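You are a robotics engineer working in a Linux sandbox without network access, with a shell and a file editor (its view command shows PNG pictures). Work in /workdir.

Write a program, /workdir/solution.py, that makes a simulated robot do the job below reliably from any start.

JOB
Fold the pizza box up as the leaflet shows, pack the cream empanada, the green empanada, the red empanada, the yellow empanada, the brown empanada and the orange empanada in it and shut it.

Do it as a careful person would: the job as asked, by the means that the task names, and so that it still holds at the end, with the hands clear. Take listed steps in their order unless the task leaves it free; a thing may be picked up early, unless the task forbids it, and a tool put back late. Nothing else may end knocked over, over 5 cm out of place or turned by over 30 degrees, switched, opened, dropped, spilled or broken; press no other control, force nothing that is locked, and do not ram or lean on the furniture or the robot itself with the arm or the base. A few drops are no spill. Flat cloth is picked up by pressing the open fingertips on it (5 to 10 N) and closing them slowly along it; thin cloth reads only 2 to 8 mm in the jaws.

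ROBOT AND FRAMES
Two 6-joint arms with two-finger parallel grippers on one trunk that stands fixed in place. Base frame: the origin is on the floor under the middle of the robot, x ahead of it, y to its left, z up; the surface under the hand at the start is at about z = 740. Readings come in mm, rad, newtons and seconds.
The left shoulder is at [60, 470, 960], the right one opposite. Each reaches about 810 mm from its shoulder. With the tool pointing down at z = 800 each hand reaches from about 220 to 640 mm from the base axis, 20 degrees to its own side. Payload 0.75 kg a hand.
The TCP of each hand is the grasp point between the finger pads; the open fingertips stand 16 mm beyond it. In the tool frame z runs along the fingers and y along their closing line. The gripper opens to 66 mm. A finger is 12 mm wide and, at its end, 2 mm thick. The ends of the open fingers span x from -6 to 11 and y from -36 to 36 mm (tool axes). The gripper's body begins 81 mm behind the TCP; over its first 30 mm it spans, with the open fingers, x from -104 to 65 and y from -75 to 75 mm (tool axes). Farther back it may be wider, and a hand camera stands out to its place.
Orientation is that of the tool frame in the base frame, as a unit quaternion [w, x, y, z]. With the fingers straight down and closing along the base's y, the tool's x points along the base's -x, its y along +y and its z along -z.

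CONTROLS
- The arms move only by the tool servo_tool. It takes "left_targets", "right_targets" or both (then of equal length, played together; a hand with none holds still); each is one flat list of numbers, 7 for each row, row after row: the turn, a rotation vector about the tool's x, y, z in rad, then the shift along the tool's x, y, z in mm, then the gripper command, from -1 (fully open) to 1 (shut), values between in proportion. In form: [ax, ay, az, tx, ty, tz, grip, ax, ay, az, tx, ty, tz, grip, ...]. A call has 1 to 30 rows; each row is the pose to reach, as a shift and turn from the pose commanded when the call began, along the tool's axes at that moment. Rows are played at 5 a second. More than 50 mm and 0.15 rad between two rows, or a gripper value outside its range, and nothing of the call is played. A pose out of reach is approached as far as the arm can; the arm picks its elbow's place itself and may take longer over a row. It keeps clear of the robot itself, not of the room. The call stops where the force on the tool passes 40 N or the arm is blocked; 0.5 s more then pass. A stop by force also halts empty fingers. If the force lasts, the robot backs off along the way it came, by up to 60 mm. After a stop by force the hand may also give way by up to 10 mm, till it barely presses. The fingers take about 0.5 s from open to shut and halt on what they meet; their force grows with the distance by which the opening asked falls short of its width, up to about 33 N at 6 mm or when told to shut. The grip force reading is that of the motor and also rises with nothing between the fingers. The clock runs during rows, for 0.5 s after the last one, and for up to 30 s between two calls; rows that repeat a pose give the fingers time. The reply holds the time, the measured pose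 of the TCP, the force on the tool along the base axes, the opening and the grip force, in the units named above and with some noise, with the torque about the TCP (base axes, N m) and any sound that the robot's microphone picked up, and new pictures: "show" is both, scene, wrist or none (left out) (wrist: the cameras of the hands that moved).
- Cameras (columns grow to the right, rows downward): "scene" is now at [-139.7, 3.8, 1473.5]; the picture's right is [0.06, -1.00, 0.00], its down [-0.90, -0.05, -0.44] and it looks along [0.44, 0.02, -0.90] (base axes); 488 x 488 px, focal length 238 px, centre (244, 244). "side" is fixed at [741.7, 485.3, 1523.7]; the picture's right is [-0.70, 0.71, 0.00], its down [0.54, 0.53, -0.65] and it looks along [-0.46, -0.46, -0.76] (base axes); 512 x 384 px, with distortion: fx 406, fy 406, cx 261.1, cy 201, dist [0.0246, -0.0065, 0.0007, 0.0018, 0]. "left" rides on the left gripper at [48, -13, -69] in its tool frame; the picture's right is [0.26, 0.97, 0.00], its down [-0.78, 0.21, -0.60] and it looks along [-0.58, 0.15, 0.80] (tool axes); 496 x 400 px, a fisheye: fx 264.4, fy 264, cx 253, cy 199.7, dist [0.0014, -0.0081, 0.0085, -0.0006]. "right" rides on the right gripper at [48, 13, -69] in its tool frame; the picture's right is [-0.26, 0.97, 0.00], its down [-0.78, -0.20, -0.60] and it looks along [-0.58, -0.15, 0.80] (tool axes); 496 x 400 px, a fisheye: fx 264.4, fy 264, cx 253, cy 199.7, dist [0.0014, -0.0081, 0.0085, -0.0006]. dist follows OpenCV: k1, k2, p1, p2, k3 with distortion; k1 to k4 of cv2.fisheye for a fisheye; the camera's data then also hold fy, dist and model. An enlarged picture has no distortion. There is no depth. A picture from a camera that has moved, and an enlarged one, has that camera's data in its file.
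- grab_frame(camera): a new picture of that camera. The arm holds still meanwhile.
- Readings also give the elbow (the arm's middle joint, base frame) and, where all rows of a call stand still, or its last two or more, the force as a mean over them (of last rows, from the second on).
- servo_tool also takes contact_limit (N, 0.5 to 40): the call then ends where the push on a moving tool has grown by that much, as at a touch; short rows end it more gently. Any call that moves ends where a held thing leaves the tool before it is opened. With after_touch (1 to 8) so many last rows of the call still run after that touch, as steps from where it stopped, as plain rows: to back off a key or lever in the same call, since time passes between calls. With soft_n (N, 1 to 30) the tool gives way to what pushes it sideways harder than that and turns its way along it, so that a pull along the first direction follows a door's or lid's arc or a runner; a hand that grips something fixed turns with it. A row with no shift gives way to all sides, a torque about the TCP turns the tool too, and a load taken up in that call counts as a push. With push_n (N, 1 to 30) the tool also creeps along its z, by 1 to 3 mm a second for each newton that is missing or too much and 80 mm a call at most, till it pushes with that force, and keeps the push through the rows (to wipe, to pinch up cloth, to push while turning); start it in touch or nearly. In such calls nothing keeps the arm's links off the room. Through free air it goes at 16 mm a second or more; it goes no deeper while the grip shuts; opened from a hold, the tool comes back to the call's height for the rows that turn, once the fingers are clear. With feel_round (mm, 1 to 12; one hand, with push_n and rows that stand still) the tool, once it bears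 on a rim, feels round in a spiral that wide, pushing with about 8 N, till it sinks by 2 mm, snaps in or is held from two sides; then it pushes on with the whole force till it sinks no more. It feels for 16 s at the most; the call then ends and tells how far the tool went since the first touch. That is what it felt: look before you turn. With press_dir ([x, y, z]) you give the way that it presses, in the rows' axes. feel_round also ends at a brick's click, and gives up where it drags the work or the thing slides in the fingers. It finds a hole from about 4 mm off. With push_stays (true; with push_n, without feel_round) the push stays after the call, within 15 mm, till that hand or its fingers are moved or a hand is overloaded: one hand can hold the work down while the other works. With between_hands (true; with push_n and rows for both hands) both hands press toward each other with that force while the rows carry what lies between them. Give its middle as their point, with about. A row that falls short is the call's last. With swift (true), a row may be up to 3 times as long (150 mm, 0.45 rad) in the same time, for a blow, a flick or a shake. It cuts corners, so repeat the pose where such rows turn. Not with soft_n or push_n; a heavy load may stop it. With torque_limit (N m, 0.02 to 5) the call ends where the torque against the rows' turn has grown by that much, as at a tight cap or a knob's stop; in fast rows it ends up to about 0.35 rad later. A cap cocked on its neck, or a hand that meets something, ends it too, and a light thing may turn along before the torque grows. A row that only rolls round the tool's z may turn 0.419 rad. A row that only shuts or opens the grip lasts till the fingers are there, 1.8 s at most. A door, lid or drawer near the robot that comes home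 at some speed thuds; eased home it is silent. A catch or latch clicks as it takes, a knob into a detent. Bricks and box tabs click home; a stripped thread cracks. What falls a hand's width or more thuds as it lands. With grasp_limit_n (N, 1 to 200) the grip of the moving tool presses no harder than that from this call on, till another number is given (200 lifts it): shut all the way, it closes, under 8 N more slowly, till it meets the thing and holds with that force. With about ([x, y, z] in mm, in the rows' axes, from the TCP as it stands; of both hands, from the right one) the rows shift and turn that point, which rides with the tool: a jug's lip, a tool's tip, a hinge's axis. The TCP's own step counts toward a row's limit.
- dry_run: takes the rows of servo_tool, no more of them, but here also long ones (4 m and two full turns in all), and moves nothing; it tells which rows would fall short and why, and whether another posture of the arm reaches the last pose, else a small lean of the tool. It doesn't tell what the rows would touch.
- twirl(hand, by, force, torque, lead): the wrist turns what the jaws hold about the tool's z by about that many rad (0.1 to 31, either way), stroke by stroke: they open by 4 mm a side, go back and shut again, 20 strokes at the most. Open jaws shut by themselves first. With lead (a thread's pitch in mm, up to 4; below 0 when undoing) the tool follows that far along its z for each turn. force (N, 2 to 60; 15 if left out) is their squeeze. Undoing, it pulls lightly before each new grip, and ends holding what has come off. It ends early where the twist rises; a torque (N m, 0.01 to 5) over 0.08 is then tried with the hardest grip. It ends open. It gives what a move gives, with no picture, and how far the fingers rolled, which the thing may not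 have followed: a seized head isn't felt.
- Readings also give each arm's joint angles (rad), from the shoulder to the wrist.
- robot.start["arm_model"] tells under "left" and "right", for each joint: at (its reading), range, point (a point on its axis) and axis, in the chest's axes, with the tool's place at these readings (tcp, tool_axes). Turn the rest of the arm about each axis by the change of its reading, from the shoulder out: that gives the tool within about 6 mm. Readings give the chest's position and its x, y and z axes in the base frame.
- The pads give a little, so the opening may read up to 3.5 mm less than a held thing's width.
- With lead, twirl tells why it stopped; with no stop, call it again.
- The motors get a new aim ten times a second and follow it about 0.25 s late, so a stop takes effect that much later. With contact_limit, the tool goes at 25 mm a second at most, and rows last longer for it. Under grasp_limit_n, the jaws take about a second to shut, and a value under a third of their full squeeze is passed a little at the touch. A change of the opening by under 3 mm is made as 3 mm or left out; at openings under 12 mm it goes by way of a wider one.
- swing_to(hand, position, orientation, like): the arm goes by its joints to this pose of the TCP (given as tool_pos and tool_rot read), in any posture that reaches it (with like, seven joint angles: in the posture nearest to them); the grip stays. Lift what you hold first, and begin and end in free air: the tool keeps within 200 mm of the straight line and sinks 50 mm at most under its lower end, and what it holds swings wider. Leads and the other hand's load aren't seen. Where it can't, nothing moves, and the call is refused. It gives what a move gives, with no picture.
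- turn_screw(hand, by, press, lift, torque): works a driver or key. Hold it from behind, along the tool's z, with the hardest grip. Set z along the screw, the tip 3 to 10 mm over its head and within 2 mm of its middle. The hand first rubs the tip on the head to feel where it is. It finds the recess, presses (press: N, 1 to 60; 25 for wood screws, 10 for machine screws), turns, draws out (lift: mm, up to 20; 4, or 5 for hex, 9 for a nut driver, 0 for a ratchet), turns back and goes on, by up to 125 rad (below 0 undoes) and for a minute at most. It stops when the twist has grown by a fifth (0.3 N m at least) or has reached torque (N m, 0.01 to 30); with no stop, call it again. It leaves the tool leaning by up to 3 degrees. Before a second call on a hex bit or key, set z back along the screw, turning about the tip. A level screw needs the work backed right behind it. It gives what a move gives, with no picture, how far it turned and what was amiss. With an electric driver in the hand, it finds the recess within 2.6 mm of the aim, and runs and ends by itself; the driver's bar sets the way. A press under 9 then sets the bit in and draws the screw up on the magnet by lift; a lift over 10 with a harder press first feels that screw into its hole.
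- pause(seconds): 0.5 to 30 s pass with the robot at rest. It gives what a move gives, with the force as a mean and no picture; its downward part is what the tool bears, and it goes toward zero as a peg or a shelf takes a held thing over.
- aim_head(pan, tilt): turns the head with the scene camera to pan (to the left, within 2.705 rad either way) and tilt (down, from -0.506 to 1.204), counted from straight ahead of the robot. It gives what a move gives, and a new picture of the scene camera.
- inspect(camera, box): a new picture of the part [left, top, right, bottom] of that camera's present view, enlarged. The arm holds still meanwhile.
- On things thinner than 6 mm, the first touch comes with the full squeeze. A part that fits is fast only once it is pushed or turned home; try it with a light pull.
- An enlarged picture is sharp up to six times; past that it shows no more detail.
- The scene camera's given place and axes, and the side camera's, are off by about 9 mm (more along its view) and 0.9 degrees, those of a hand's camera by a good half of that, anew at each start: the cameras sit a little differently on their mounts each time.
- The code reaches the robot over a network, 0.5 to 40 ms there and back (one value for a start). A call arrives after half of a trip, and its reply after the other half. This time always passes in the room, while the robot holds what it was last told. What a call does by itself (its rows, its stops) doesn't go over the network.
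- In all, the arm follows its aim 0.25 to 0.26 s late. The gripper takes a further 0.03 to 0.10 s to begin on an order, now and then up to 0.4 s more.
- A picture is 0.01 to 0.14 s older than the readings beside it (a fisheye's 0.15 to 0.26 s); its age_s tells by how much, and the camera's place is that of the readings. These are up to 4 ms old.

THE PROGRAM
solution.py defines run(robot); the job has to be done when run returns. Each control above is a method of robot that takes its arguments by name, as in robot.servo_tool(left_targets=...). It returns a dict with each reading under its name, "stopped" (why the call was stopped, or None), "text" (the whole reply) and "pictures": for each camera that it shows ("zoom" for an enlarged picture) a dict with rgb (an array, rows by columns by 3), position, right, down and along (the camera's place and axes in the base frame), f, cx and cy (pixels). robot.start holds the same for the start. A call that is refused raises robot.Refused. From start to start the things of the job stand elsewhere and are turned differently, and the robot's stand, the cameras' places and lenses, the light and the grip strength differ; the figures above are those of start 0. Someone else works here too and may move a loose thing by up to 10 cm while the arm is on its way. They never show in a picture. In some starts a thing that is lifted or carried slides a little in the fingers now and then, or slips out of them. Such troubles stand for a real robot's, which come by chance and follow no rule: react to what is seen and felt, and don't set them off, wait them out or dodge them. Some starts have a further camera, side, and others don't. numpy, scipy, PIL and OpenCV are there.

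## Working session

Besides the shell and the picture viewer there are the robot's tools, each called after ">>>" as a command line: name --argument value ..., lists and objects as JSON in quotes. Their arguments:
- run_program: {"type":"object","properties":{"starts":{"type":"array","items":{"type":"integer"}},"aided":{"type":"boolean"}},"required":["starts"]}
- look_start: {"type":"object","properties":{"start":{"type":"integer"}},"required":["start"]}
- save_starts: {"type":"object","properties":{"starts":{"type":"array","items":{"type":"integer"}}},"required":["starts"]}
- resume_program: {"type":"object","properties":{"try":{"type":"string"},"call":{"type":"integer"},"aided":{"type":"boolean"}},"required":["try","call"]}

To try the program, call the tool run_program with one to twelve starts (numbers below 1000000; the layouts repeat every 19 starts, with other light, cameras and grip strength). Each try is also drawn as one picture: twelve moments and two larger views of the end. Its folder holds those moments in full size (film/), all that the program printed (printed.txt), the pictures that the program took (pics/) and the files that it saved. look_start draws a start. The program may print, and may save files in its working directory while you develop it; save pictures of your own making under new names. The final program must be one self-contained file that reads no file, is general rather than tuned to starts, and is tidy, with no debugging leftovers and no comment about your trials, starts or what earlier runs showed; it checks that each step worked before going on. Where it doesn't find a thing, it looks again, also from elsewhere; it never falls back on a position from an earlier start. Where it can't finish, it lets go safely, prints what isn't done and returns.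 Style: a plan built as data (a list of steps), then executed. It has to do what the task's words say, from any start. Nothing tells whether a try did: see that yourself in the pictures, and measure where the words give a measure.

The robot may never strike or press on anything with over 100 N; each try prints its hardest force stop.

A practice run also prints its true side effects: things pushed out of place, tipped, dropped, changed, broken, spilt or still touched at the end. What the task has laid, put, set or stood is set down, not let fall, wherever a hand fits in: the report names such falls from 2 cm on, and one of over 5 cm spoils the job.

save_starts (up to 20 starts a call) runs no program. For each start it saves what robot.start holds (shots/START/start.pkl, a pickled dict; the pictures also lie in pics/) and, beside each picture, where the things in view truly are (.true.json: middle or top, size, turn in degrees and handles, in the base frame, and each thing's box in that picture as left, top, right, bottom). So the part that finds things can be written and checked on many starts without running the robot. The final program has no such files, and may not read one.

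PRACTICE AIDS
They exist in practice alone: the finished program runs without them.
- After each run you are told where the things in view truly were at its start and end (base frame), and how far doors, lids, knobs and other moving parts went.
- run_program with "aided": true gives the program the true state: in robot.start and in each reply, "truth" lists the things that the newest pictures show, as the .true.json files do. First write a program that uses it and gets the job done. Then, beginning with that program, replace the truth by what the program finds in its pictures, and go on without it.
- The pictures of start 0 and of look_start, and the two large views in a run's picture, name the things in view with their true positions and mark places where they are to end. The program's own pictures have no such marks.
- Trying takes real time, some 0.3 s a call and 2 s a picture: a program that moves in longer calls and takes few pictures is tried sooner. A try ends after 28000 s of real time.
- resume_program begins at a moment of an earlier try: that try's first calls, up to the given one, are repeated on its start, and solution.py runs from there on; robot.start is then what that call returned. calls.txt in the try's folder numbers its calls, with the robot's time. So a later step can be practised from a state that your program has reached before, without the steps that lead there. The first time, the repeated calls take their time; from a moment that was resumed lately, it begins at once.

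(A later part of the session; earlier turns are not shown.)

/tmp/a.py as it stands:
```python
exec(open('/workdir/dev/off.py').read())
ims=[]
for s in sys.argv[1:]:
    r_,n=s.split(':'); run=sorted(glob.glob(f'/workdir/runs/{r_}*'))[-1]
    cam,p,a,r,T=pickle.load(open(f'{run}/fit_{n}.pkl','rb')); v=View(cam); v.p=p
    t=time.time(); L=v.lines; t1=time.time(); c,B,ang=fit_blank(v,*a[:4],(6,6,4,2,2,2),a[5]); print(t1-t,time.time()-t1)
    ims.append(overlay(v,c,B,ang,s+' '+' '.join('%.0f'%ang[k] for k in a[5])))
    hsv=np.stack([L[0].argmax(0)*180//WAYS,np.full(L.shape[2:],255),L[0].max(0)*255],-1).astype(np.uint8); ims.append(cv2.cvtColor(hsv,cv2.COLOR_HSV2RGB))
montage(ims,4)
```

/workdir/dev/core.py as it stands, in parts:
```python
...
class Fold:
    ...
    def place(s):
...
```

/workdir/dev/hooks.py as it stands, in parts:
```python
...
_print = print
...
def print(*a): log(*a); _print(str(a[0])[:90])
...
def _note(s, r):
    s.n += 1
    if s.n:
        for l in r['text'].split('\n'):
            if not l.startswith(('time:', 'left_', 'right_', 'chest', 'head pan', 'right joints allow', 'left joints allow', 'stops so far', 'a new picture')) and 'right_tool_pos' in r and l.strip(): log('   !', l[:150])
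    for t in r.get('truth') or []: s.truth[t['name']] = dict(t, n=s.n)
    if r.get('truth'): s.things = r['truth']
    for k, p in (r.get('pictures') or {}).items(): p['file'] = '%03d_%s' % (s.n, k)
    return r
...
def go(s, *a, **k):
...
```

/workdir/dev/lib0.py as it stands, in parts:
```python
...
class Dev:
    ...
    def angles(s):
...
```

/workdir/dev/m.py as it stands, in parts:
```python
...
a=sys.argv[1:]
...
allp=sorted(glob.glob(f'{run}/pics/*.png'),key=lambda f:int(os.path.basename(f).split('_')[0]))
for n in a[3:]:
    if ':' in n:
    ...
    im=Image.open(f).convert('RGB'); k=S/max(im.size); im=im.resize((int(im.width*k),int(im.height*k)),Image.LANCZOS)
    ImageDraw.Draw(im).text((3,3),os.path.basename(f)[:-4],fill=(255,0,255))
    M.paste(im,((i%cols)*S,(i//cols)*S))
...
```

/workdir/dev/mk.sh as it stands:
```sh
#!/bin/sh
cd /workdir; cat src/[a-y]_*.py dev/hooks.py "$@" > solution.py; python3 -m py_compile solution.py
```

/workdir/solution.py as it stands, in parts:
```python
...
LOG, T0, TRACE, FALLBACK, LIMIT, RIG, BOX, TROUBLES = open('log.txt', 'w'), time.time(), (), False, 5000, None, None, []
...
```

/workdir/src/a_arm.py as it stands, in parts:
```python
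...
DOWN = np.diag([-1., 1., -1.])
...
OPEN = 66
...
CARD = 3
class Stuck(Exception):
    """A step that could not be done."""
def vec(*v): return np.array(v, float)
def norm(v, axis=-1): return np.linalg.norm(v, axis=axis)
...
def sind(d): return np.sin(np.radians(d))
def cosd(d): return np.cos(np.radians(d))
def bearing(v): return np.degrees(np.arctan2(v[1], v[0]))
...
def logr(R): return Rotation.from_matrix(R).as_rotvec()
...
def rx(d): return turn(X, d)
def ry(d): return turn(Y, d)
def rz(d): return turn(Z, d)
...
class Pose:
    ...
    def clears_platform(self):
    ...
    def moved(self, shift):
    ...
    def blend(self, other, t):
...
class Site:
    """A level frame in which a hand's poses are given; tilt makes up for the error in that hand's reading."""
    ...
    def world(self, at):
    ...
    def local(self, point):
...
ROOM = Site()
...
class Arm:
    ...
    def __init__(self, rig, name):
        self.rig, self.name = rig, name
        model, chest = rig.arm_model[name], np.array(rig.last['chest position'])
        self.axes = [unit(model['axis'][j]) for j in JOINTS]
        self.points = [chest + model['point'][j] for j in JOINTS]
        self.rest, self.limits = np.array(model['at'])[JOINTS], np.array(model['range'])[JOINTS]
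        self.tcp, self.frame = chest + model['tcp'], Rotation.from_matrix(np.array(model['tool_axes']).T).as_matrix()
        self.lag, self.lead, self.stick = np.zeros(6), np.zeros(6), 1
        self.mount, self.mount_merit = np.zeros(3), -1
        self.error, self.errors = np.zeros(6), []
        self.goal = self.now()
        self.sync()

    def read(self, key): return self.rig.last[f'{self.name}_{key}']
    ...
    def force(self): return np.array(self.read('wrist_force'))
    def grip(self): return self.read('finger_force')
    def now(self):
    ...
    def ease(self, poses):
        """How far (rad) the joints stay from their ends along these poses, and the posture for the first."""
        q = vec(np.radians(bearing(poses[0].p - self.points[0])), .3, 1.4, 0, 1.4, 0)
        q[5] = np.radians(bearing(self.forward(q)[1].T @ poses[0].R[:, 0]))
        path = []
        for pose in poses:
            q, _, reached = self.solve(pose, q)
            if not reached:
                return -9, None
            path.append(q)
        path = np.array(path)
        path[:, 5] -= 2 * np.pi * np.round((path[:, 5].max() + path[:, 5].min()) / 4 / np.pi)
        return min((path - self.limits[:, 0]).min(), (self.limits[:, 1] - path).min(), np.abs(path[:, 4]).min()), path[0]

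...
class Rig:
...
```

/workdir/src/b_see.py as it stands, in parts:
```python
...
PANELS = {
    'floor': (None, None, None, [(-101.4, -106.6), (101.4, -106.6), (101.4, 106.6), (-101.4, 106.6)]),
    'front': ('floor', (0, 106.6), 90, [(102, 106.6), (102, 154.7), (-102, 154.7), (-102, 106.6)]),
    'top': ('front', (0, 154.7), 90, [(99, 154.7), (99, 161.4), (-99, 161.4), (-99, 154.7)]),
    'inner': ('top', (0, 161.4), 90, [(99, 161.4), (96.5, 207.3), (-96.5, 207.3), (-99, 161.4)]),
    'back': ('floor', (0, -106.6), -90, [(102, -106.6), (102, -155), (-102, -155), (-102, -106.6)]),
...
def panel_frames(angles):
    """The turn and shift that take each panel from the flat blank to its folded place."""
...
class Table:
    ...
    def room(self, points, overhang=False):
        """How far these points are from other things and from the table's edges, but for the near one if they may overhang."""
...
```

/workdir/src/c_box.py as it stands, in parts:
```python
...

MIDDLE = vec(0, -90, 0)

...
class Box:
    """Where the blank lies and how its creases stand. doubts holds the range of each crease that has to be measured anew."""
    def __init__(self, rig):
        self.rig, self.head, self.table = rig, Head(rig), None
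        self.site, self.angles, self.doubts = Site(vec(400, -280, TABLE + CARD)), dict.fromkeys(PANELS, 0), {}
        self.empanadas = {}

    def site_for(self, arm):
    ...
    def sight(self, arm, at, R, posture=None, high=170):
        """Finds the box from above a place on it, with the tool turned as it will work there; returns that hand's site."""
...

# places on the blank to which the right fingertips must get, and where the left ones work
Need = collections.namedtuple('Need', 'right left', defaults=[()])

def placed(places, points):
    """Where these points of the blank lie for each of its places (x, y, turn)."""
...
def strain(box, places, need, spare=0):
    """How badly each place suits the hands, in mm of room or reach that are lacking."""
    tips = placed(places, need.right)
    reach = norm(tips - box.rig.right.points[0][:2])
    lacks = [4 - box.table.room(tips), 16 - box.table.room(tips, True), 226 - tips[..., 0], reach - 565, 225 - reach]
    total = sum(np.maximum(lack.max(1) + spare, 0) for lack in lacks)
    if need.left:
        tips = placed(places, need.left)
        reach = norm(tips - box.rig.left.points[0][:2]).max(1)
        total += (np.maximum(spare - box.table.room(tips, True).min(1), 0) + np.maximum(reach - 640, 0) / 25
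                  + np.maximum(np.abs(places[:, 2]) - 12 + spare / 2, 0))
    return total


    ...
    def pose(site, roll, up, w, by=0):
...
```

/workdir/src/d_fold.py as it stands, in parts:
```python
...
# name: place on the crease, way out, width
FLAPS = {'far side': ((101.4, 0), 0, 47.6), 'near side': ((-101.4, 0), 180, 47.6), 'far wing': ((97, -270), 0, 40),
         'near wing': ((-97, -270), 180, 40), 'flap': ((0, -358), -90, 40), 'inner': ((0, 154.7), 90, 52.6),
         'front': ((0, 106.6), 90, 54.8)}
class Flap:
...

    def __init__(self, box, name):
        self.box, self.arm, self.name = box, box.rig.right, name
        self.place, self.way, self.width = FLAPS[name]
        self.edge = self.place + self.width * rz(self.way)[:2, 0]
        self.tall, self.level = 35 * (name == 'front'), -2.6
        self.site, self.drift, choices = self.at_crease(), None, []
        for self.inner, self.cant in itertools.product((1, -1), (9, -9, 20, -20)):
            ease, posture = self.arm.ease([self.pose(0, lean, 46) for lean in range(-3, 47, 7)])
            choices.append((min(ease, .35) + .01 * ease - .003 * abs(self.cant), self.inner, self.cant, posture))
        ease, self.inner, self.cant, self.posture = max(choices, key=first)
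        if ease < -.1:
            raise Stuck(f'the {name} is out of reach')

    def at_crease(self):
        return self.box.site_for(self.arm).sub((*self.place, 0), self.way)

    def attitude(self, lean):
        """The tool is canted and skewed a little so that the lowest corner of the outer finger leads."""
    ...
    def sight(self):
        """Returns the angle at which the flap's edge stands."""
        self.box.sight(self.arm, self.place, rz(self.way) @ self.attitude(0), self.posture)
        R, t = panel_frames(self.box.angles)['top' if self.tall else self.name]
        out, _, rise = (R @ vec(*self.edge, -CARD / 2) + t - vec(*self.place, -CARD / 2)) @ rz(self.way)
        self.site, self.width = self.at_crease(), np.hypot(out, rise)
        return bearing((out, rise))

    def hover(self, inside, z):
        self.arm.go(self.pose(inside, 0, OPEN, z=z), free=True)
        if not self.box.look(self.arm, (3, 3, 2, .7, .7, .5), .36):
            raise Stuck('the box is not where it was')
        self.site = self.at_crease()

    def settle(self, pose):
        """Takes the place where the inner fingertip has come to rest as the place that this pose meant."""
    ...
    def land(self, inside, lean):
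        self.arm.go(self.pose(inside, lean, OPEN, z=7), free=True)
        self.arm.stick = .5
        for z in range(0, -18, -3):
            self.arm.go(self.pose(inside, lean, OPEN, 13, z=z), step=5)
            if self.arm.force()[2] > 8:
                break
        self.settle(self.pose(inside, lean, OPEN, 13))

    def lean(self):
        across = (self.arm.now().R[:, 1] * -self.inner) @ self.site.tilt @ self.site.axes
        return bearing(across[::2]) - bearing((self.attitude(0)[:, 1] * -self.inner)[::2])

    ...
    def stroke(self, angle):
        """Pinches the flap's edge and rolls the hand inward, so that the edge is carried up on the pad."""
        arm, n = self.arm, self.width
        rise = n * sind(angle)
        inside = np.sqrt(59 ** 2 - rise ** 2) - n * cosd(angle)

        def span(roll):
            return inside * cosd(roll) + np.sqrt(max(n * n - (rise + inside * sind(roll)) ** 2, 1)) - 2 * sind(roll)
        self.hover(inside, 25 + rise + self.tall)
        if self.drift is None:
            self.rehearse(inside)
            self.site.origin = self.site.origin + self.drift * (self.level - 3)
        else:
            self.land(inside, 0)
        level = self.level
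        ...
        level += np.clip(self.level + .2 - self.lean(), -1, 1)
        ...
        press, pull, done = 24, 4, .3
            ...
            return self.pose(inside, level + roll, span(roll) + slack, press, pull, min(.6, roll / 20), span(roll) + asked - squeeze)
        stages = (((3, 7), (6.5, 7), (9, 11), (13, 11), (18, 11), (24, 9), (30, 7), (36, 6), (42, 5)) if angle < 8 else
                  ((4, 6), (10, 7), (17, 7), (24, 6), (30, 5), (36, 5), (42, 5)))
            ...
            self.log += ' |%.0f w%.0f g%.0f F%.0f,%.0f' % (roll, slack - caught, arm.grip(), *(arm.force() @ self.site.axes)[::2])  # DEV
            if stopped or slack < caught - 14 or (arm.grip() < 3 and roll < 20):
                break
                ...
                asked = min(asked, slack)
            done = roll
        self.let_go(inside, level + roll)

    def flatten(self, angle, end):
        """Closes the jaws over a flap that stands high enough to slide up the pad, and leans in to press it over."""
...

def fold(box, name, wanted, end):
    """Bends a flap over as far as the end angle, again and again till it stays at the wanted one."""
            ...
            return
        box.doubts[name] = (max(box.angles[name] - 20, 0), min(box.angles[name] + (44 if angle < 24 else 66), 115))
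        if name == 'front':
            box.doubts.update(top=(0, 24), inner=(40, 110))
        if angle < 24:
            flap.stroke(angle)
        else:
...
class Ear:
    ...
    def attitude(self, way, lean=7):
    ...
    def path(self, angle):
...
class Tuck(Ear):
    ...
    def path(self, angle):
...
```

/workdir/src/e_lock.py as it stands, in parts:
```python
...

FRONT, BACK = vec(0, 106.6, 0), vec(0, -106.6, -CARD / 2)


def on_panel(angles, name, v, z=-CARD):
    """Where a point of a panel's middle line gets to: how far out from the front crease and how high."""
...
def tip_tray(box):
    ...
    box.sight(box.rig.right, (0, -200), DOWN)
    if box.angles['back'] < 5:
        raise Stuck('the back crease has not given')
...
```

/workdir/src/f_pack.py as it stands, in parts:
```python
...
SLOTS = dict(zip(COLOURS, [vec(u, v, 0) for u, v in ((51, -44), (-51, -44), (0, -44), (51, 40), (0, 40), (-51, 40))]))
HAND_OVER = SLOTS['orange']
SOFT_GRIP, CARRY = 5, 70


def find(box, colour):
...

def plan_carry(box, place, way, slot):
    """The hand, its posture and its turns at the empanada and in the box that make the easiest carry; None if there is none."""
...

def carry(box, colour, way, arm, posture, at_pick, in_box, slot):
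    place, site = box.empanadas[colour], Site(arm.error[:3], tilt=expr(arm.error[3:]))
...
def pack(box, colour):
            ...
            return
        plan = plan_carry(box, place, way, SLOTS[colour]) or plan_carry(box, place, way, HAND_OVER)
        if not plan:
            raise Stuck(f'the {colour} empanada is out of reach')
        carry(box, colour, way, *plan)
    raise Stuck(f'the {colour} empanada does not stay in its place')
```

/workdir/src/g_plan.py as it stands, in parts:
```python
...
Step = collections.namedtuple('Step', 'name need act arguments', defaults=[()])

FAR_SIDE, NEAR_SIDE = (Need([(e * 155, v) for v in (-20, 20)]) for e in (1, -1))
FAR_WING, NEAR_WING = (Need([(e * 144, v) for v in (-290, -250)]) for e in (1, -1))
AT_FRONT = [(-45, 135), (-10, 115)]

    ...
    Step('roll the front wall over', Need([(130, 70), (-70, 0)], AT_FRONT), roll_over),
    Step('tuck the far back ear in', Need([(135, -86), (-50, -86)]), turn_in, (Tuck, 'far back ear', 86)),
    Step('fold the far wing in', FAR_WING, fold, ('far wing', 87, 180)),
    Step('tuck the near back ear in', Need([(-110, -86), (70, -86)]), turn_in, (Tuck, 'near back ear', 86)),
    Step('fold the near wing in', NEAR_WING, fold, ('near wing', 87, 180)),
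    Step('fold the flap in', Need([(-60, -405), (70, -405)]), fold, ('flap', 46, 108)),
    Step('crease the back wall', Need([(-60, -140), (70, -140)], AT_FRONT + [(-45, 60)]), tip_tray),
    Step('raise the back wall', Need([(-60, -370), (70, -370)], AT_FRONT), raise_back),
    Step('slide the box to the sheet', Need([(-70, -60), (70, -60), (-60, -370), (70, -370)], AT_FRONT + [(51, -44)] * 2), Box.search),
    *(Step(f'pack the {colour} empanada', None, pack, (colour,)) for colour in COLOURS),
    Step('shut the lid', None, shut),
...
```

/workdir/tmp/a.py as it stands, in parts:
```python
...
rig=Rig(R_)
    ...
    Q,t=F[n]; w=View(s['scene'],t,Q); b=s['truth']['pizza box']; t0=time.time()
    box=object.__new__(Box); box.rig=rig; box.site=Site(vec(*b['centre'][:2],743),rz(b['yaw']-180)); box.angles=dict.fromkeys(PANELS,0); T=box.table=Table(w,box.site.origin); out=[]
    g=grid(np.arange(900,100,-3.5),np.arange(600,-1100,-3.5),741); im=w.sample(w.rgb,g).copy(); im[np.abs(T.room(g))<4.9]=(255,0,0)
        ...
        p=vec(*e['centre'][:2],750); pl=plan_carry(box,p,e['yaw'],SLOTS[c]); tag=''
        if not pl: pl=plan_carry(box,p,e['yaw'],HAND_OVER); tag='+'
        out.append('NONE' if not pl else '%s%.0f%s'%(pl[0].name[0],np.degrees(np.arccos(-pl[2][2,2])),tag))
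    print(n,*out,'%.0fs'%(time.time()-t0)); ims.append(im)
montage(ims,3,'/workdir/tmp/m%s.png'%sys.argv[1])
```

```bash
cd /workdir; python3 - <<'E'
import re
def sub(f,a,b,n=1):
    s=open(f).read(); assert s.count(a)>=1,(f,a); open(f,'w').write(s.replace(a,b) if n==0 else s.replace(a,b,n))
open('dev/ed.py','w').write('''def sub(f,a,b,n=1):
    f='/workdir/'+f; s=open(f).read(); assert s.count(a)>=1,(f,a); open(f,'w').write(s.replace(a,b) if n==0 else s.replace(a,b,n))
def between(f,a,b,new):
    f='/workdir/'+f; s=open(f).read(); i=s.index(a); j=s.index(b,i) if b else len(s); open(f,'w').write(s[:i]+new+s[j:])
A,B,C,D,E,F,G,H='src/a_arm.py','src/b_see.py','src/c_box.py','src/d_fold.py','src/e_lock.py','src/f_pack.py','src/g_plan.py','dev/hooks.py'
''')
exec(open('dev/ed.py').read())
sub(A,"""        self.lag, self.lead, self.stick =""","""        self.length, self.hand = norm(np.diff(np.array(self.points)[[1, 2, 4]], axis=0)).sum(), norm(self.tcp - self.points[4])
        self.lag, self.lead, self.stick =""")
sub(A,'''        q = vec(np.radians(bearing(poses[0].p''','''        if max(norm(pose.p - self.hand * pose.R[:, 2] - self.points[1]) for pose in poses) > self.length:
            return -9, None
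        q = vec(np.radians(bearing(poses[0].p''')
sub(D,"'far wing': ((97, -270), 0, 40)","'far wing': ((97, -295), 0, 40)")
sub(D,"'near wing': ((-97, -270), 180, 40)","'near wing': ((-97, -295), 180, 40)")
between(D,"    def __init__(self, box, name):\n        self.box, self.arm, self.name = box, box.rig.right, name\n        self.place","    def at_crease",'''    HOOK = -29

    def __init__(self, box, name):
        self.box, self.arm, self.name = box, box.rig.right, name
        self.place, self.way, self.width = FLAPS[name]
        self.edge = self.place + self.width * rz(self.way)[:2, 0]
        R, t = panel_frames(box.angles)[PANELS[name][0]]
        self.raised, self.tall = (R @ vec(*self.place, 0) + t)[2], 35 * (name == 'front')
        self.site, self.home, self.drift, self.level, self.broken, choices = self.at_crease(), None, None, -2.6, False, []
        for self.inner, self.cant in itertools.product((1, -1), (9, -9, 20, -20)):
            leans = (0, *range(-8, self.HOOK - 1, -7), 0) * bool(self.raised > 5)
            ease, posture = self.arm.ease([self.pose(0, lean, 46) for lean in (*leans, *range(-3, 47, 7))])
            choices.append((min(ease, .35) + .01 * ease - .003 * abs(self.cant), self.inner, self.cant, posture))
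        ease, self.inner, self.cant, self.posture = max(choices, key=first)
        if ease < -.1:
            raise Stuck(f'the {name} is out of reach')

''')
between(D,"        self.box.sight(self.arm, self.place, rz(self.way)","    def hover",'''        self.box.sight(self.arm, self.place, rz(self.way) @ self.attitude(0), self.posture, 170 + self.raised / 2)
        R, t = panel_frames({**self.box.angles, 'back': 0, 'lid': 0})['top' if self.tall else self.name]
        out, _, rise = (R @ vec(*self.edge, -CARD / 2) + t - vec(*self.place, -CARD / 2)) @ rz(self.way)
        self.site, self.width = self.at_crease(), np.hypot(out, rise)
        self.home = self.site.origin if self.home is None else self.home
        return bearing((out, rise))

''')
sub(D,"self.arm.go(self.pose(inside, 0, OPEN, z=z), free=True)","self.arm.go(self.pose(inside, 0, OPEN, z=z + self.raised + self.tall), free=True)")
sub(D,"self.hover(inside, 25 + rise + self.tall)","self.hover(inside, 25 + rise)")
sub(D,"(42, 5)) if angle < 8 else","(42, 5)) if angle < 6 and not self.broken else")
sub(D,"slack < caught - 14 or","slack < caught - max(inside + 4, 15) or")
sub(D,"""            done = roll
        self.let_go""","""            done = roll
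        self.broken = done >= 24 and not self.broken
        self.let_go""")
between(D,"    def flatten(self","def fold(",'''    def hook(self, angle, end):
        """Gets the outer finger under a flap of the raised lid, and bends it by pressing the lid down to the table."""
        self.hover(8, 20 + self.width * sind(angle))
        Q, hinge, base = rx(-np.degrees(31 / (BACK[1] - self.place[1]))), BACK, self.box.site_for(self.arm)
        flat, self.site = self.site, Site(base.world(hinge + Q @ (vec(*self.place, 0) - hinge)), base.axes @ Q @ rz(self.way), base.tilt)
        self.arm.go(*(self.pose(6, self.HOOK, OPEN, z=z) for z in (self.raised + 20 + self.width * sind(angle), 8)), step=14, free=True)
        self.arm.go(self.pose(14, self.HOOK, 50), rows=3)
        self.log = 'hook w%.0f g%.0f ' % (self.arm.now().w, self.arm.grip())  # DEV
        self.site, self.arm.stick = flat, .5
        self.arm.go(self.pose(14, self.HOOK / 2, 46, 3, moment=.4, z=16), self.pose(14, 2, 42, 8, moment=.4), turn_step=3.5)
        self.log += 'w%.0f g%.0f F%.0f,%.0f ' % (self.arm.now().w, self.arm.grip(), *(self.arm.force() @ self.site.axes)[::2])  # DEV
        self.press_down(14, 2, 42)
        self.press_over(14, 46, min(end, 150))
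        self.let_go(14)

    def flatten(self, angle, end):
        """Closes the jaws over a flap that stands high enough to slide up the pad."""
        n = self.width
        inside = 60 - n * cosd(angle) - angle / 15
        flat = end > 170 and inside > n + 4.5
        inside = min(n + 7 if flat else 38, inside)
        self.hover(inside, 16 + n * sind(angle))
        self.land(inside, 0)
        self.log = ''  # DEV
        self.press_over(inside, angle, min(end, 155 if flat else 165), flat)
        self.let_go(inside)

    def press_over(self, inside, angle, end, flat=False):
        """Closes the jaws and leans in, so that the outer pad lays the flap over; flat presses it right down."""
        arm, n, base, way = self.arm, self.width, self.site.origin, []
        drift = np.zeros(3) if self.drift is None else self.drift
        for fold in np.linspace(angle, end, 21):
            lean = np.clip(fold - 45, 0, 42) if self.tall else np.clip((fold - 65) * .8, 0, 40)
            lean = max(lean, min(.6 * (fold - angle), 1.3 * (46 - angle), 20))
            self.site.origin = base + drift * lean
            on_edge = n * sind(fold - lean) > inside * sind(lean) and fold - lean < 90
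            w = inside * cosd(lean) + n * cosd(fold - lean) if on_edge else 0
            w = min(max(w, inside * sind(fold) / sind(fold - lean) * (fold - lean > 45)), OPEN)
            way.append(self.pose(inside, lean, w - 3 * (fold < 80), 22, 8))
        stopped = arm.go(*way)
        self.log += 'flatten to %.0f d%.0f w%.0f/%.0f g%.0f F%.0f,%.0f' % (end, inside, arm.now().w, arm.goal.w, arm.grip(), *(arm.force() @ self.site.axes)[::2])  # DEV
        for lean in (25, 15, 5) if flat and (not stopped or 'held thing' in stopped) else ():
            self.site.origin = base + drift * lean
            arm.go(self.pose(inside, lean, 21, 24, 3))

    def let_go(self, inside):
        """Opens the jaws, slides the blank back to where it lay at first and lifts the hand."""
        arm, lean = self.arm, self.lean()
        self.settle(self.pose(inside, lean, arm.now().w, 11, jaw=arm.goal.jaw))
        arm.stick, lean = 1, max(lean, 25) if arm.now().w < 30 else lean
        way = [self.pose(inside, lean, min(OPEN, arm.now().w + 15), 11), self.pose(inside, 10, OPEN, 11)]
        self.site.origin = vec(*self.home[:2], self.site.origin[2]) + 3 * self.site.axes[:, 0]
        arm.go(*way, self.pose(inside, 6, OPEN, 11, -4), self.pose(inside, 0, OPEN, z=3),
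               self.pose(inside, 0, OPEN, z=self.width + 15 + self.raised + self.tall), step=18, jaw_step=7, turn_step=7, free=True)


''')
sub(D,"""        self.arm.stick = .5
        for z in range(0, -18, -3):
            self.arm.go(self.pose(inside, lean, OPEN, 13, z=z), step=5)
            if self.arm.force()[2] > 8:
                break
        self.settle(self.pose(inside, lean, OPEN, 13))
""","""        self.arm.stick = .5
        self.press_down(inside, lean, OPEN)

    def press_down(self, inside, lean, w):
        for z in range(0, -18, -3):
            self.arm.go(self.pose(inside, lean, w, 13, z=z), step=5)
            if self.arm.force()[2] > 8:
                break
        self.settle(self.pose(inside, lean, w, 13))
""")
sub(D,"""(44 if angle < 24 else 66), 115))""","""(44 if angle < 24 and flap.raised < 30 else 76), 115))""")
sub(D,"""        if angle < 24:
            flap.stroke(angle)""","""        if angle < 24 and flap.raised > 30:
            flap.hook(angle, end)
        elif angle < 24:
            flap.stroke(angle)""")
sub(E,"FRONT, BACK = vec(0, 106.6, 0), vec(0, -106.6, -CARD / 2)\n\n\n","")
sub(C,"MIDDLE = vec(0, -90, 0)","FRONT, MIDDLE, BACK = vec(0, 106.6, 0), vec(0, -90, 0), vec(0, -106.6, -CARD / 2)")
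sub(E,"box.angles['back'] < 5:","box.angles['back'] < 10:")
# needs with drift
sub(C,"""# places on the blank to which the right fingertips must get, and where the left ones work
Need = collections.namedtuple('Need', 'right left', defaults=[()])""","""# places on the blank: to which the right fingertips must get, where the left ones work, and into which the work shoves the card
Need = collections.namedtuple('Need', 'right left clear', defaults=[(), ()])""")
sub(C,"""    total = sum(np.maximum(lack""","""    lacks += [-box.table.room(placed(places, need.clear), True)] if need.clear else []
    total = sum(np.maximum(lack""")
between(G,"FAR_SIDE, NEAR_SIDE =","AT_FRONT =","""FAR_SIDE, NEAR_SIDE = (Need([(e * 155, v) for v in (-20, 20)], (), [(-e * u, v) for u, v in ((150, 160), (160, -200), (160, -340))]) for e in (1, -1))
FAR_WING, NEAR_WING = (Need([(e * 192, v) for v in (-315, -275)], (), [(-e * 128, v) for v in (100, -100, -350)]) for e in (1, -1))
""")
between(G,"    Step('tuck the far back","    *(Step(f'pack","""    Step('tuck the far back ear in', Need([(135, -86), (-50, -86)]), turn_in, (Tuck, 'far back ear', 86)),
    Step('tuck the near back ear in', Need([(-110, -86), (70, -86)]), turn_in, (Tuck, 'near back ear', 86)),
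    Step('bend the back wall up', Need([(-60, -140), (70, -140)], AT_FRONT + [(-45, 60)]), tip_tray),
    Step('fold the far wing in', FAR_WING, fold, ('far wing', 87, 180)),
    Step('fold the near wing in', NEAR_WING, fold, ('near wing', 87, 180)),
    Step('fold the flap in', Need([(-60, -405), (70, -405)], (), [(-100, 135), (100, 135)]), fold, ('flap', 46, 112)),
    Step('raise the back wall', Need([(-60, -370), (70, -370)], AT_FRONT), raise_back),
    Step('slide the box to the sheet', Need([(-90, -60), (-90, 60), (70, -60), (-60, -370), (70, -370)], AT_FRONT + [(51, -44)] * 2), Box.search),
""")
between(F,"def plan_carry","def carry",'''def plan_carry(box, place, way, slot, turned=90):
    """The hand, its posture and its turns at the empanada and at the slot that make the easiest carry; None if there is none."""
    for lean, cant, skew in HOLDS:
        choices = []
        for arm, flip, flop in itertools.product(box.rig.arms, (0, 180), (0, 180)):
            at_slot = rz(turned + flop) @ rx(cant) @ ry(-min(lean, 30)) @ DOWN
            start = ROOM.pose(place, rz(way + flip + skew) @ rx(cant) @ ry(-lean) @ DOWN, OPEN)
            end = box.site.pose(slot, at_slot, OPEN)
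            if start.clears_platform() and end.clears_platform():
                ease, posture = arm.ease([start, *(start.blend(end, t).moved(Z * CARRY) for t in (0, .33, .67, 1)), end])
                choices.append((min(ease, .4) - norm(logr(start.R.T @ end.R)) / 50, arm, posture, start.R, at_slot, slot))
        if choices and max(map(first, choices)) > .14:
            return max(choices, key=first)[1:]
    return None


def plan_relay(box, place, way):
    """A carry to the free place on the sheet that is nearest to the right arm, and turned for that arm's longest reach."""
    shoulder = box.site.local(box.rig.right.points[0])
    slot = min((box.site.local(at) * (1, 1, 0) + Z for at in [place, *box.vacant]), key=lambda at: norm(at - shoulder))
    return plan_carry(box, place, way, slot, bearing(slot - shoulder))


''')
sub(F,"SOFT_GRIP, CARRY = 5, 70","""SOFT_GRIP, CARRY = 5, 70
# the hand's lean along the empanada, its cant across it and its skew, the plainest first
HOLDS = sorted(itertools.product((0, 10, 20, 30, 42), (0, 7, -7), (0, 14, -14)), key=lambda hold: np.abs(hold) @ (1, 1.5, .9))""")
sub(F,"or plan_carry(box, place, way, HAND_OVER)","or plan_carry(box, place, way, HAND_OVER) or plan_relay(box, place, way)")
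sub(F,"""        carry(box, colour, way, *plan)
""","""        carry(box, colour, way, *plan)
        box.vacant += [place] * bool(box.site.local(place)[1] > FRONT[1])
""")
sub(C,"self.empanadas = {}","self.empanadas, self.vacant = {}, []")
sub('tmp/a.py',"        out.append('NONE' if","""        if not pl:
            pl=plan_relay(box,p,e['yaw']); tag='R'
            if pl:
                q=box.site.world(pl[4]+Z*6); p2=plan_carry(box,q,bearing(q-rig.right.points[0]),SLOTS[c]) or plan_carry(box,q,bearing(q-rig.right.points[0]),HAND_OVER); tag+='!NONE' if not p2 else '%.0f'%np.degrees(np.arccos(-p2[2][2,2]))
        box.vacant.append(p)
        out.append('NONE' if""")
sub('tmp/a.py',"box.rig=rig;","box.rig=rig; box.vacant=[];")
sub(H,"p['file'] = '%03d_%s' % (s.n, k)","p['file'] = '%03d_%s' % (s.n, k); s.n and _print(p['file'], file=open('pics.txt', 'a'))")
sub('dev/m.py',"for n in a[3:]:","mine=dict(zip([f for f in allp if not os.path.basename(f).startswith('000')],open(run+'/pics.txt').read().split())) if os.path.exists(run+'/pics.txt') else {}\nfor n in a[3:]:\n    if mine and n.replace('-','').isdigit(): lo,hi=int(n.split('-')[0]),int(n.split('-')[-1]); fs+=[f for f in mine if lo<=int(mine[f].split('_')[0])<=hi]; continue")
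sub('dev/m.py',"os.path.basename(f)[:-4],fill","mine.get(f,os.path.basename(f)[:-4]),fill")
E
(python3 tmp/a.py 0 & python3 tmp/a.py 1; wait)
```

```text
20 7:Sf0 9:D(364,-212) 14:D(492,-172) 17:D(348,-44) l30 l20 l20 l10 l0 l0 5s
22 1:D(436,-340) 9:Sf4 D(372,-212) 11:D(388,-204) 14:D(468,-156) 17:D(372,-36) l31 l20 l30 l30 l7 l42 5s
24 6:Sn0 D(428,-332) 9:D(372,-212) 14:D(492,-172) 17:D(364,-92) l0+ l30 l10+ l30 l12 l21 6s
26 1:D(436,-340) 9:Sf4 D(372,-212) 14:D(468,-156) 17:D(380,-132) [17:4] l20+ l20+ r42 l20+ r30 l20 6s
28 2:Sf0 D(404,-276) 9:D(364,-212) 14:D(476,-268) 16:D(420,-180) 17:D(348,-36) l30 l10 l20 l0 l0 l0 5s
30 1:D(372,-204) 2:D(396,-204) 5:D(372,-228) 12:D(340,-180) 14:Sf8 D(412,-300) 16:Sn0 D(364,-212) 17:D(348,-36) l21+ l21 l20 l0 l0 l0 6s
33 1:D(436,-324) 9:Sf0 D(372,-252) 14:D(484,-244) 16:D(340,-220) [17:7] r30 lnanR20 r0 r30 r0 r20 5s
19 1:D(388,-300) 2:Sf0 D(412,-260) 6:D(396,-268) 9:D(364,-212) 14:D(428,-380) 16:D(364,-212) 17:D(348,-36) l30 l10 l20 l0 lnan l0 5s
21 9:D(364,-212) 14:D(476,-156) 17:D(332,-140) [17:4] r7 r42 r42 l30 l20 l20 5s
23 2:D(404,-204) 6:D(364,-220) 14:D(492,-172) 17:D(364,-36) l31 l10 l20 l10 l7 l0 5s
25 2:Sf0 D(420,-308) 9:D(364,-212) 14:D(452,-324) 16:D(380,-204) 17:D(356,-148) [17:4] l21+ r20 l20+ r30 l30 l20 6s
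27 1:D(452,-404) 9:D(396,-324) [9:5] [12:6] 14:D(476,-356) 16:D(356,-284) [17:9] r10 r31 r0 r20 r0 r10 4s
29 1:D(364,-372) 2:Sf4 D(396,-276) 9:D(372,-212) 13:D(356,-212) 14:D(420,-324) 16:D(372,-212) 17:D(356,-132) [17:4] l20+ l20+ l20+ l31 l30 l30 6s
32 2:D(396,-276) 6:D(364,-276) 9:Sf0 D(348,-220) 13:D(300,-356) 14:Sf20 D(324,-412) 16:Sf0 D(324,-228) [17:7] l0R!NONE l20R!NONE lnanR30 l42R30 r20 r42 9s
37 4:D(412,-300) 9:Sf0 D(348,-220) 14:D(444,-332) 16:D(380,-204) [17:7] l0R!NONE l12R!NONE l0R42 l12R30 r21 r10 8s/workdir/tmp/a.py:35: RuntimeWarning: invalid value encountered in arccos
  out.append('NONE' if not pl else '%s%.0f%s'%(pl[0].name[0],np.degrees(np.arccos(-pl[2][2,2])),tag))
/workdir/tmp/a.py:35: RuntimeWarning: invalid value encountered in arccos
  out.append('NONE' if not pl else '%s%.0f%s'%(pl[0].name[0],np.degrees(np.arccos(-pl[2][2,2])),tag))
```

```bash
cd /workdir; cat > tmp/k.py <<'E'
exec(open('/workdir/dev/off.py').read())
class R_: start=start(0)
rig=Rig(R_); a=rig.left
print(a.length,a.hand)
for y in (-140,-160,-175,-188,-200,-220,-240):
    print(y,round(norm(vec(213,y-470))),[ '%.2f'%a.ease([ROOM.pose((273,y,z),rz(t)@ry(-l)@DOWN,40) for z in (743,813)])[0] for l,t in ((20,-90),(30,-90),(30,-72),(36,-72),(42,-72))])
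E
python3 tmp/k.py
```

```text
605.8354736694805 199.74068188528838
-140 646 ['0.10', '0.22', '0.25', '0.29', '0.15']
-160 665 ['-0.04', '0.15', '0.17', '0.22', '0.22']
-175 679 ['-9.00', '0.07', '0.11', '0.17', '0.21']
-188 692 ['-9.00', '-0.01', '0.03', '0.12', '0.16']
-200 703 ['-9.00', '-9.00', '-0.07', '0.06', '0.12']
-220 722 ['-9.00', '-9.00', '-9.00', '-0.10', '0.02']
-240 741 ['-9.00', '-9.00', '-9.00', '-9.00', '-0.15']
```

```bash
cd /workdir; python3 - <<'E'
exec(open('dev/ed.py').read())
sub(C,"""# places on the blank: to which the right fingertips must get, where the left ones work, and into which the work shoves the card
Need = collections.namedtuple('Need', 'right left clear', defaults=[(), ()])""","""# Places on the blank: to which the right fingertips must get, where the left ones work, and into which the work shoves the card.
# stretch is what each mm of the left arm's stretching counts.
Need = collections.namedtuple('Need', 'right left clear stretch', defaults=[(), (), .04])""")
sub(C,"np.maximum(reach - 640, 0) / 25","np.maximum(reach - 640, 0) * need.stretch")
sub(G,"AT_FRONT + [(51, -44)] * 2)","AT_FRONT + [(0, -44)], (), .25)")
sub(F,"for lean, cant, skew in HOLDS:","for least, (lean, cant, skew) in itertools.product((.14, .06)[:1 + stretch], HOLDS):")
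sub(F,"max(map(first, choices)) > .14","max(map(first, choices)) > least")
sub(F,"def plan_carry(box, place, way, slot, turned=90):","def plan_carry(box, place, way, slot, turned=90, stretch=True):")
sub(F,"        plan = plan_carry(box, place, way, SLOTS[colour]) or plan_carry(box, place, way, HAND_OVER) or plan_relay(box, place, way)","        plan = plan_carry(box, place, way, SLOTS[colour]) or plan_carry(box, place, way, HAND_OVER) or plan_relay(box, place, way)")
sub(F,"min(ease, .4) - norm(logr(start.R.T @ end.R)) / 50","min(ease, .4 - norm(logr(start.R.T @ end.R)) / 50)")
sub(F,"(.14, .06)[:1 + stretch]","(.14, .06)"); sub(F,", stretch=True","")
sub('tmp/a.py',"arccos(-pl[2][2,2])","arccos(min(1,-pl[2][2,2]))")
E
(python3 tmp/a.py 0 & python3 tmp/a.py 1; wait) | sed 's/ 1:.* 1[67]:/ /'
```

```text
20 7:Sf0 9:D(364,-212) 14:D(492,-164) 17:D(356,-52) l31 l20 l30 l10 l0 l0 5s
22 D(380,-36) l31 l20 l30 l20 l7 l42 5s
24 6:Sn0 D(428,-332) 9:D(372,-212) 14:D(492,-164) 17:D(364,-92) [17:10] l0+ l30 l31 l30 l10 l12 6s
26 Sn0 D(372,-124) [17:18] l20+ l20+ r42 l31 r30 l21 6s
28 2:Sf0 D(404,-276) 9:D(364,-212) 14:D(476,-84) 17:D(380,-36) l31 l20 l30 l10 l0 l0 5s
30 D(356,-52) l30 l21 l30 l10 l0 l0 5s
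33 D(340,-220) [17:36] r30 l0R20 r0 r30 r0 r20 6s
19 D(356,-52) l31 l20 l30 l10 l0 l0 5s
21 9:D(364,-212) 14:D(476,-172) 17:D(332,-132) [17:15] r7 r42 r42 l30 l20 l10 5s
23 2:D(404,-204) 6:D(364,-220) 14:D(492,-172) 17:D(372,-44) l30 l20 l30 l10 l7 l0 5s
25 2:Sf0 D(420,-308) 9:D(364,-212) 14:D(452,-324) 16:D(356,-148) 17:Sf4 D(332,-148) [17:19] l21+ r20 l20+ r30 l20 l20 6s
27 D(348,-284) [17:52] r10 r42 r0 r20 r0 r0 5s
29 Sf0 [17:18] l20+ l20+ l20+ l31 l30 l30 7s
32 2:D(396,-276) 6:D(364,-276) 9:Sf0 D(348,-220) 13:D(300,-356) 14:Sf20 D(324,-412) 16:Sf0 D(316,-236) 17:D(348,-172) [17:26] l30+ l30+ r42 l30+ r7 r31 7s
37 4:D(412,-300) 9:Sf0 D(348,-220) 14:D(444,-332) 16:D(380,-204) 17:D(348,-180) [17:28] l30+ l30+ l30+ l30+ r12 r10 6s
```

```bash
cd /workdir; cat > dev/u1.py <<'E'
FALLBACK=True; LIMIT=2700; TRACE=('roll','back wall','shut')
E
sh dev/mk.sh dev/u1.py; cat > dev/names.py <<'E'
import ast,builtins,symtable,sys
src=open('/workdir/solution.py').read(); top=symtable.symtable(src,'s','exec'); G={s.get_name() for s in top.get_symbols() if s.is_assigned() or s.is_imported() or s.is_namespace()}|set(dir(builtins))
def walk(t):
    for s in t.get_symbols():
        if s.is_global() and s.is_referenced() and s.get_name() not in G: print('undefined',t.get_name(),s.get_name())
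    for c in t.get_children(): walk(c)
walk(top)
E
python3 dev/names.py
```

```text
undefined go TRACEBOX
```

>>> run_program --starts '[19,20,21,22,23,25,27,29,31,32]' --aided true

```text
start 19: the program ran to its end; ended at 65 s after 52 calls; force stops 0; side effects: pz box is still touched; picture: runs/113_start19/film.png
truly, at the start (base frame, mm): pizza box middle [362.0, -110.0, 741.0], turned 172.0 degrees; empanada middle [316.0, 323.0, 754.0], turned -170.0 degrees; pizza box inside top [362.0, -112.0, 743.0], turned 172.0 degrees; empanada middle [414.0, 334.0, 754.0], turned -180.0 degrees; empanada middle [324.0, 246.0, 754.0], turned -177.0 degrees; empanada middle [422.0, 256.0, 754.0], turned -167.0 degrees; empanada middle [332.0, 168.0, 754.0], turned -169.0 degrees; empanada middle [430.0, 179.0, 754.0], turned -178.0 degrees; pizza box front wall middle [380.0, 20.0, 741.0], turned to -0.0 degrees (shut 90.0, open 0.0); pizza box wall top middle [384.0, 47.0, 741.0], turned to 0.0 degrees (shut 90.0, open 0.0); pizza box inner wall middle [388.0, 73.0, 741.0], turned to 0.0 degrees (shut 90.0, open 0.0); pizza box right front ear middle [256.0, 39.0, 741.0], turned to -0.0 degrees (shut 90.0, open 0.0); baking sheet middle [373.0, 252.0, 744.0], turned -174.0 degrees; pizza box right side middle [238.0, -92.0, 741.0], turned to 0.0 degrees (shut 90.0, open 0.0); pizza box left front ear middle [505.0, 3.0, 741.0], turned to -0.0 degrees (shut 90.0, open 0.0); pizza box left side middle [486.0, -128.0, 741.0], turned to 0.0 degrees (shut 90.0, open 0.0)
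truly, at the end (base frame, mm): pizza box middle [380.0, -257.0, 741.0], turned 173.0 degrees; empanada middle [316.0, 323.0, 754.0], turned -170.0 degrees; pizza box inside top [380.0, -258.0, 743.0], turned 173.0 degrees; empanada middle [414.0, 334.0, 754.0], turned -180.0 degrees; empanada middle [324.0, 246.0, 754.0], turned -177.0 degrees; empanada middle [422.0, 256.0, 754.0], turned -167.0 degrees; empanada middle [332.0, 168.0, 754.0], turned -169.0 degrees; empanada middle [430.0, 179.0, 754.0], turned -178.0 degrees; pizza box left side middle [505.0, -273.0, 741.0], turned to -0.0 degrees (shut 90.0, open 0.0); pizza box left front ear middle [522.0, -141.0, 742.0], turned to 0.1 degrees (shut 90.0, open 0.0); pizza box left back ear middle [488.0, -402.0, 742.0], turned to 0.3 degrees (shut 90.0, open 0.0); pizza box front wall middle [397.0, -127.0, 742.0], turned to 0.0 degrees (shut 90.0, open 0.0); pizza box back wall middle [363.0, -386.0, 742.0], turned to 0.0 degrees (shut 90.0, open 0.0); pizza box leaflet middle [655.0, -216.0, 873.0], turned -94.0 degrees; pizza box wall top middle [400.0, -100.0, 742.0], turned to 0.0 degrees (shut 90.0, open 0.0); pizza box inner wall middle [404.0, -73.0, 742.0], turned to 0.0 degrees (shut 90.0, open 0.0)
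truly, parts that move: pizza box front wall turns from 90 (shut) to 0 (open) degrees: -0 at the start, -0 to -0 on the way, 0 at the end; pizza box wall top turns from 90 (shut) to 0 (open) degrees: 0 at the start, 0 to 0 on the way, 0 at the end; pizza box inner wall turns from 90 (shut) to 0 (open) degrees: 0 at the start, 0 to 0 on the way, 0 at the end; pizza box right front ear turns from 90 (shut) to 0 (open) degrees: -0 at the start, -0 to -0 on the way, -0 at the end; pizza box right side turns from 90 (shut) to 0 (open) degrees: 0 at the start, 0 to 0 on the way, 0 at the end; pizza box left front ear turns from 90 (shut) to 0 (open) degrees: -0 at the start, -0 to 0.1 on the way, 0.1 at the end; pizza box left side turns from 90 (shut) to 0 (open) degrees: 0 at the start, -0.1 to 0 on the way, -0 at the end; pizza box back wall turns from 90 (shut) to 0 (open) degrees: -0 at the start, -0 to -0 on the way, 0 at the end
CRASH ~^^^^^^^^^^^^^^^^^^^^^^
  File "solution.py", line 1015, in fold
    flap.stroke(angle)
    ~~~~~~~~~~~^^^^^^^
  File "solution.py", line 944, in stroke
    self.let_go(inside, level + roll)
    ~~~~~~~~~~~^^^^^^^^^^^^^^^^^^^^^^
TypeError: Flap.let_go() takes 2 positional arguments but 3 were given

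0 troubles

start 20: the program ran to its end; ended at 42 s after 36 calls; force stops 0; side effects: pz box is still touched; pz box left side is still touched; picture: runs/113_start20/film.png
truly, at the start (base frame, mm): pizza box middle [413.0, -269.0, 741.0], turned 144.0 degrees; empanada middle [526.0, 206.0, 754.0], turned 76.0 degrees; pizza box inside top [412.0, -270.0, 743.0], turned 144.0 degrees; empanada middle [495.0, 112.0, 754.0], turned 66.0 degrees; empanada middle [453.0, 231.0, 754.0], turned 69.0 degrees; empanada middle [421.0, 137.0, 754.0], turned 79.0 degrees; empanada middle [378.0, 255.0, 754.0], turned 77.0 degrees; empanada middle [347.0, 161.0, 754.0], turned 68.0 degrees; pizza box right front ear middle [390.0, -88.0, 741.0], turned to 0.0 degrees (shut 90.0, open 0.0); pizza box front wall middle [490.0, -163.0, 741.0], turned to -0.0 degrees (shut 90.0, open 0.0); pizza box right side middle [311.0, -194.0, 741.0], turned to 0.0 degrees (shut 90.0, open 0.0); pizza box wall top middle [506.0, -141.0, 741.0], turned to -0.0 degrees (shut 90.0, open 0.0); pizza box inner wall middle [522.0, -119.0, 741.0], turned to 0.0 degrees (shut 90.0, open 0.0); baking sheet middle [438.0, 183.0, 744.0], turned 72.0 degrees; pizza box left front ear middle [592.0, -236.0, 741.0], turned to -0.0 degrees (shut 90.0, open 0.0); pizza box right back ear middle [234.0, -299.0, 741.0], turned to 0.0 degrees (shut 90.0, open 0.0)
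truly, at the end (base frame, mm): pizza box middle [404.0, -263.0, 741.0], turned 144.0 degrees; empanada middle [526.0, 206.0, 754.0], turned 76.0 degrees; pizza box inside top [403.0, -264.0, 743.0], turned 144.0 degrees; empanada middle [495.0, 112.0, 754.0], turned 66.0 degrees; empanada middle [453.0, 231.0, 754.0], turned 69.0 degrees; empanada middle [421.0, 137.0, 754.0], turned 79.0 degrees; empanada middle [378.0, 255.0, 754.0], turned 77.0 degrees; empanada middle [347.0, 161.0, 754.0], turned 68.0 degrees; pizza box left side middle [505.0, -337.0, 743.0], turned to 2.8 degrees (shut 90.0, open 0.0); pizza box left front ear middle [583.0, -230.0, 743.0], turned to 0.0 degrees (shut 90.0, open 0.0); pizza box left back ear middle [428.0, -442.0, 743.0], turned to 0.0 degrees (shut 90.0, open 0.0); pizza box front wall middle [481.0, -158.0, 742.0], turned to 0.1 degrees (shut 90.0, open 0.0); pizza box back wall middle [327.0, -368.0, 742.0], turned to 0.0 degrees (shut 90.0, open 0.0); pizza box wall top middle [498.0, -135.0, 742.0], turned to -0.0 degrees (shut 90.0, open 0.0); pizza box inner wall middle [513.0, -114.0, 742.0], turned to -0.0 degrees (shut 90.0, open 0.0); pizza box right side middle [303.0, -189.0, 742.0], turned to 0.0 degrees (shut 90.0, open 0.0)
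truly, parts that move: pizza box right front ear turns from 90 (shut) to 0 (open) degrees: 0 at the start, 0 to 0 on the way, 0 at the end; pizza box front wall turns from 90 (shut) to 0 (open) degrees: -0 at the start, -0 to 0.1 on the way, 0.1 at the end; pizza box right side turns from 90 (shut) to 0 (open) degrees: 0 at the start, 0 to 0 on the way, 0 at the end; pizza box wall top turns from 90 (shut) to 0 (open) degrees: -0 at the start, -0 to -0 on the way, -0 at the end; pizza box inner wall turns from 90 (shut) to 0 (open) degrees: 0 at the start, 0 to 0 on the way, -0 at the end; pizza box left front ear turns from 90 (shut) to 0 (open) degrees: -0 at the start, -0 to -0 on the way, 0 at the end; pizza box right back ear turns from 90 (shut) to 0 (open) degrees: 0 at the start, 0 to 0 on the way, 0 at the end; pizza box left side turns from 90 (shut) to 0 (open) degrees: 0 at the start, 0 to 2.8 on the way, 2.8 at the end
CRASH ~^^^^^^^^^^^^^^^^^^^^^^
  File "solution.py", line 1015, in fold
    flap.stroke(angle)
    ~~~~~~~~~~~^^^^^^^
  File "solution.py", line 944, in stroke
    self.let_go(inside, level + roll)
    ~~~~~~~~~~~^^^^^^^^^^^^^^^^^^^^^^
TypeError: Flap.let_go() takes 2 positional arguments but 3 were given

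0 troubles

start 21: the program ran to its end; ended at 48 s after 42 calls; force stops 0; side effects: pz box left side is still touched; picture: runs/113_start21/film.png
truly, at the start (base frame, mm): pizza box middle [468.0, -434.0, 741.0], turned -177.0 degrees; empanada middle [375.0, 42.0, 754.0], turned -64.0 degrees; pizza box inside top [469.0, -436.0, 743.0], turned -177.0 degrees; empanada middle [338.0, 133.0, 754.0], turned -74.0 degrees; empanada middle [447.0, 70.0, 754.0], turned -71.0 degrees; empanada middle [411.0, 162.0, 754.0], turned -61.0 degrees; empanada middle [520.0, 100.0, 754.0], turned -63.0 degrees; empanada middle [483.0, 191.0, 754.0], turned -72.0 degrees; pizza box right front ear middle [335.0, -310.0, 741.0], turned to -0.0 degrees (shut 90.0, open 0.0); pizza box inner wall middle [457.0, -250.0, 741.0], turned to 0.0 degrees (shut 90.0, open 0.0); baking sheet middle [428.0, 116.0, 744.0], turned -68.0 degrees; pizza box wall top middle [459.0, -276.0, 741.0], turned to 0.0 degrees (shut 90.0, open 0.0); pizza box front wall middle [461.0, -304.0, 741.0], turned to -0.0 degrees (shut 90.0, open 0.0); pizza box right side middle [343.0, -442.0, 741.0], turned to 0.0 degrees (shut 90.0, open 0.0); pizza box left front ear middle [586.0, -295.0, 741.0], turned to -0.0 degrees (shut 90.0, open 0.0)
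truly, at the end (base frame, mm): pizza box middle [453.0, -436.0, 742.0], turned -177.0 degrees; empanada middle [375.0, 42.0, 754.0], turned -64.0 degrees; pizza box inside top [454.0, -438.0, 743.0], turned -177.0 degrees; empanada middle [338.0, 133.0, 754.0], turned -74.0 degrees; empanada middle [447.0, 70.0, 754.0], turned -71.0 degrees; empanada middle [411.0, 162.0, 754.0], turned -61.0 degrees; empanada middle [520.0, 100.0, 754.0], turned -63.0 degrees; empanada middle [483.0, 191.0, 754.0], turned -72.0 degrees; pizza box left side middle [579.0, -429.0, 742.0], turned to 2.3 degrees (shut 90.0, open 0.0); pizza box left back ear middle [586.0, -559.0, 742.0], turned to 0.1 degrees (shut 90.0, open 0.0); pizza box left front ear middle [571.0, -297.0, 742.0], turned to 0.1 degrees (shut 90.0, open 0.0); pizza box back wall middle [461.0, -566.0, 742.0], turned to 0.1 degrees (shut 90.0, open 0.0); pizza box leaflet middle [737.0, -390.0, 873.0], turned -95.0 degrees; pizza box front wall middle [446.0, -305.0, 742.0], turned to 0.2 degrees (shut 90.0, open 0.0); pizza box wall top middle [445.0, -278.0, 742.0], turned to -0.0 degrees (shut 90.0, open 0.0); pizza box inner wall middle [443.0, -251.0, 742.0], turned to -0.0 degrees (shut 90.0, open 0.0)
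truly, parts that move: pizza box right front ear turns from 90 (shut) to 0 (open) degrees: -0 at the start, -0 to -0 on the way, -0 at the end; pizza box inner wall turns from 90 (shut) to 0 (open) degrees: 0 at the start, 0 to 0 on the way, -0 at the end; pizza box wall top turns from 90 (shut) to 0 (open) degrees: 0 at the start, 0 to 0 on the way, -0 at the end; pizza box front wall turns from 90 (shut) to 0 (open) degrees: -0 at the start, -0 to 0.2 on the way, 0.2 at the end; pizza box right side turns from 90 (shut) to 0 (open) degrees: 0 at the start, 0 to 0 on the way, 0 at the end; pizza box left front ear turns from 90 (shut) to 0 (open) degrees: -0 at the start, -0 to 0.1 on the way, 0.1 at the end; pizza box right back ear turns from 90 (shut) to 0 (open) degrees: 0 at the start, 0 to 0 on the way, 0 at the end; pizza box right lid wing turns from 90 (shut) to 0 (open) degrees: 0 at the start, 0 to 0 on the way, 0 at the end
CRASH ~^^^^^^^^^^^^^^^^^^^^^^
  File "solution.py", line 1015, in fold
    flap.stroke(angle)
    ~~~~~~~~~~~^^^^^^^
  File "solution.py", line 944, in stroke
    self.let_go(inside, level + roll)
    ~~~~~~~~~~~^^^^^^^^^^^^^^^^^^^^^^
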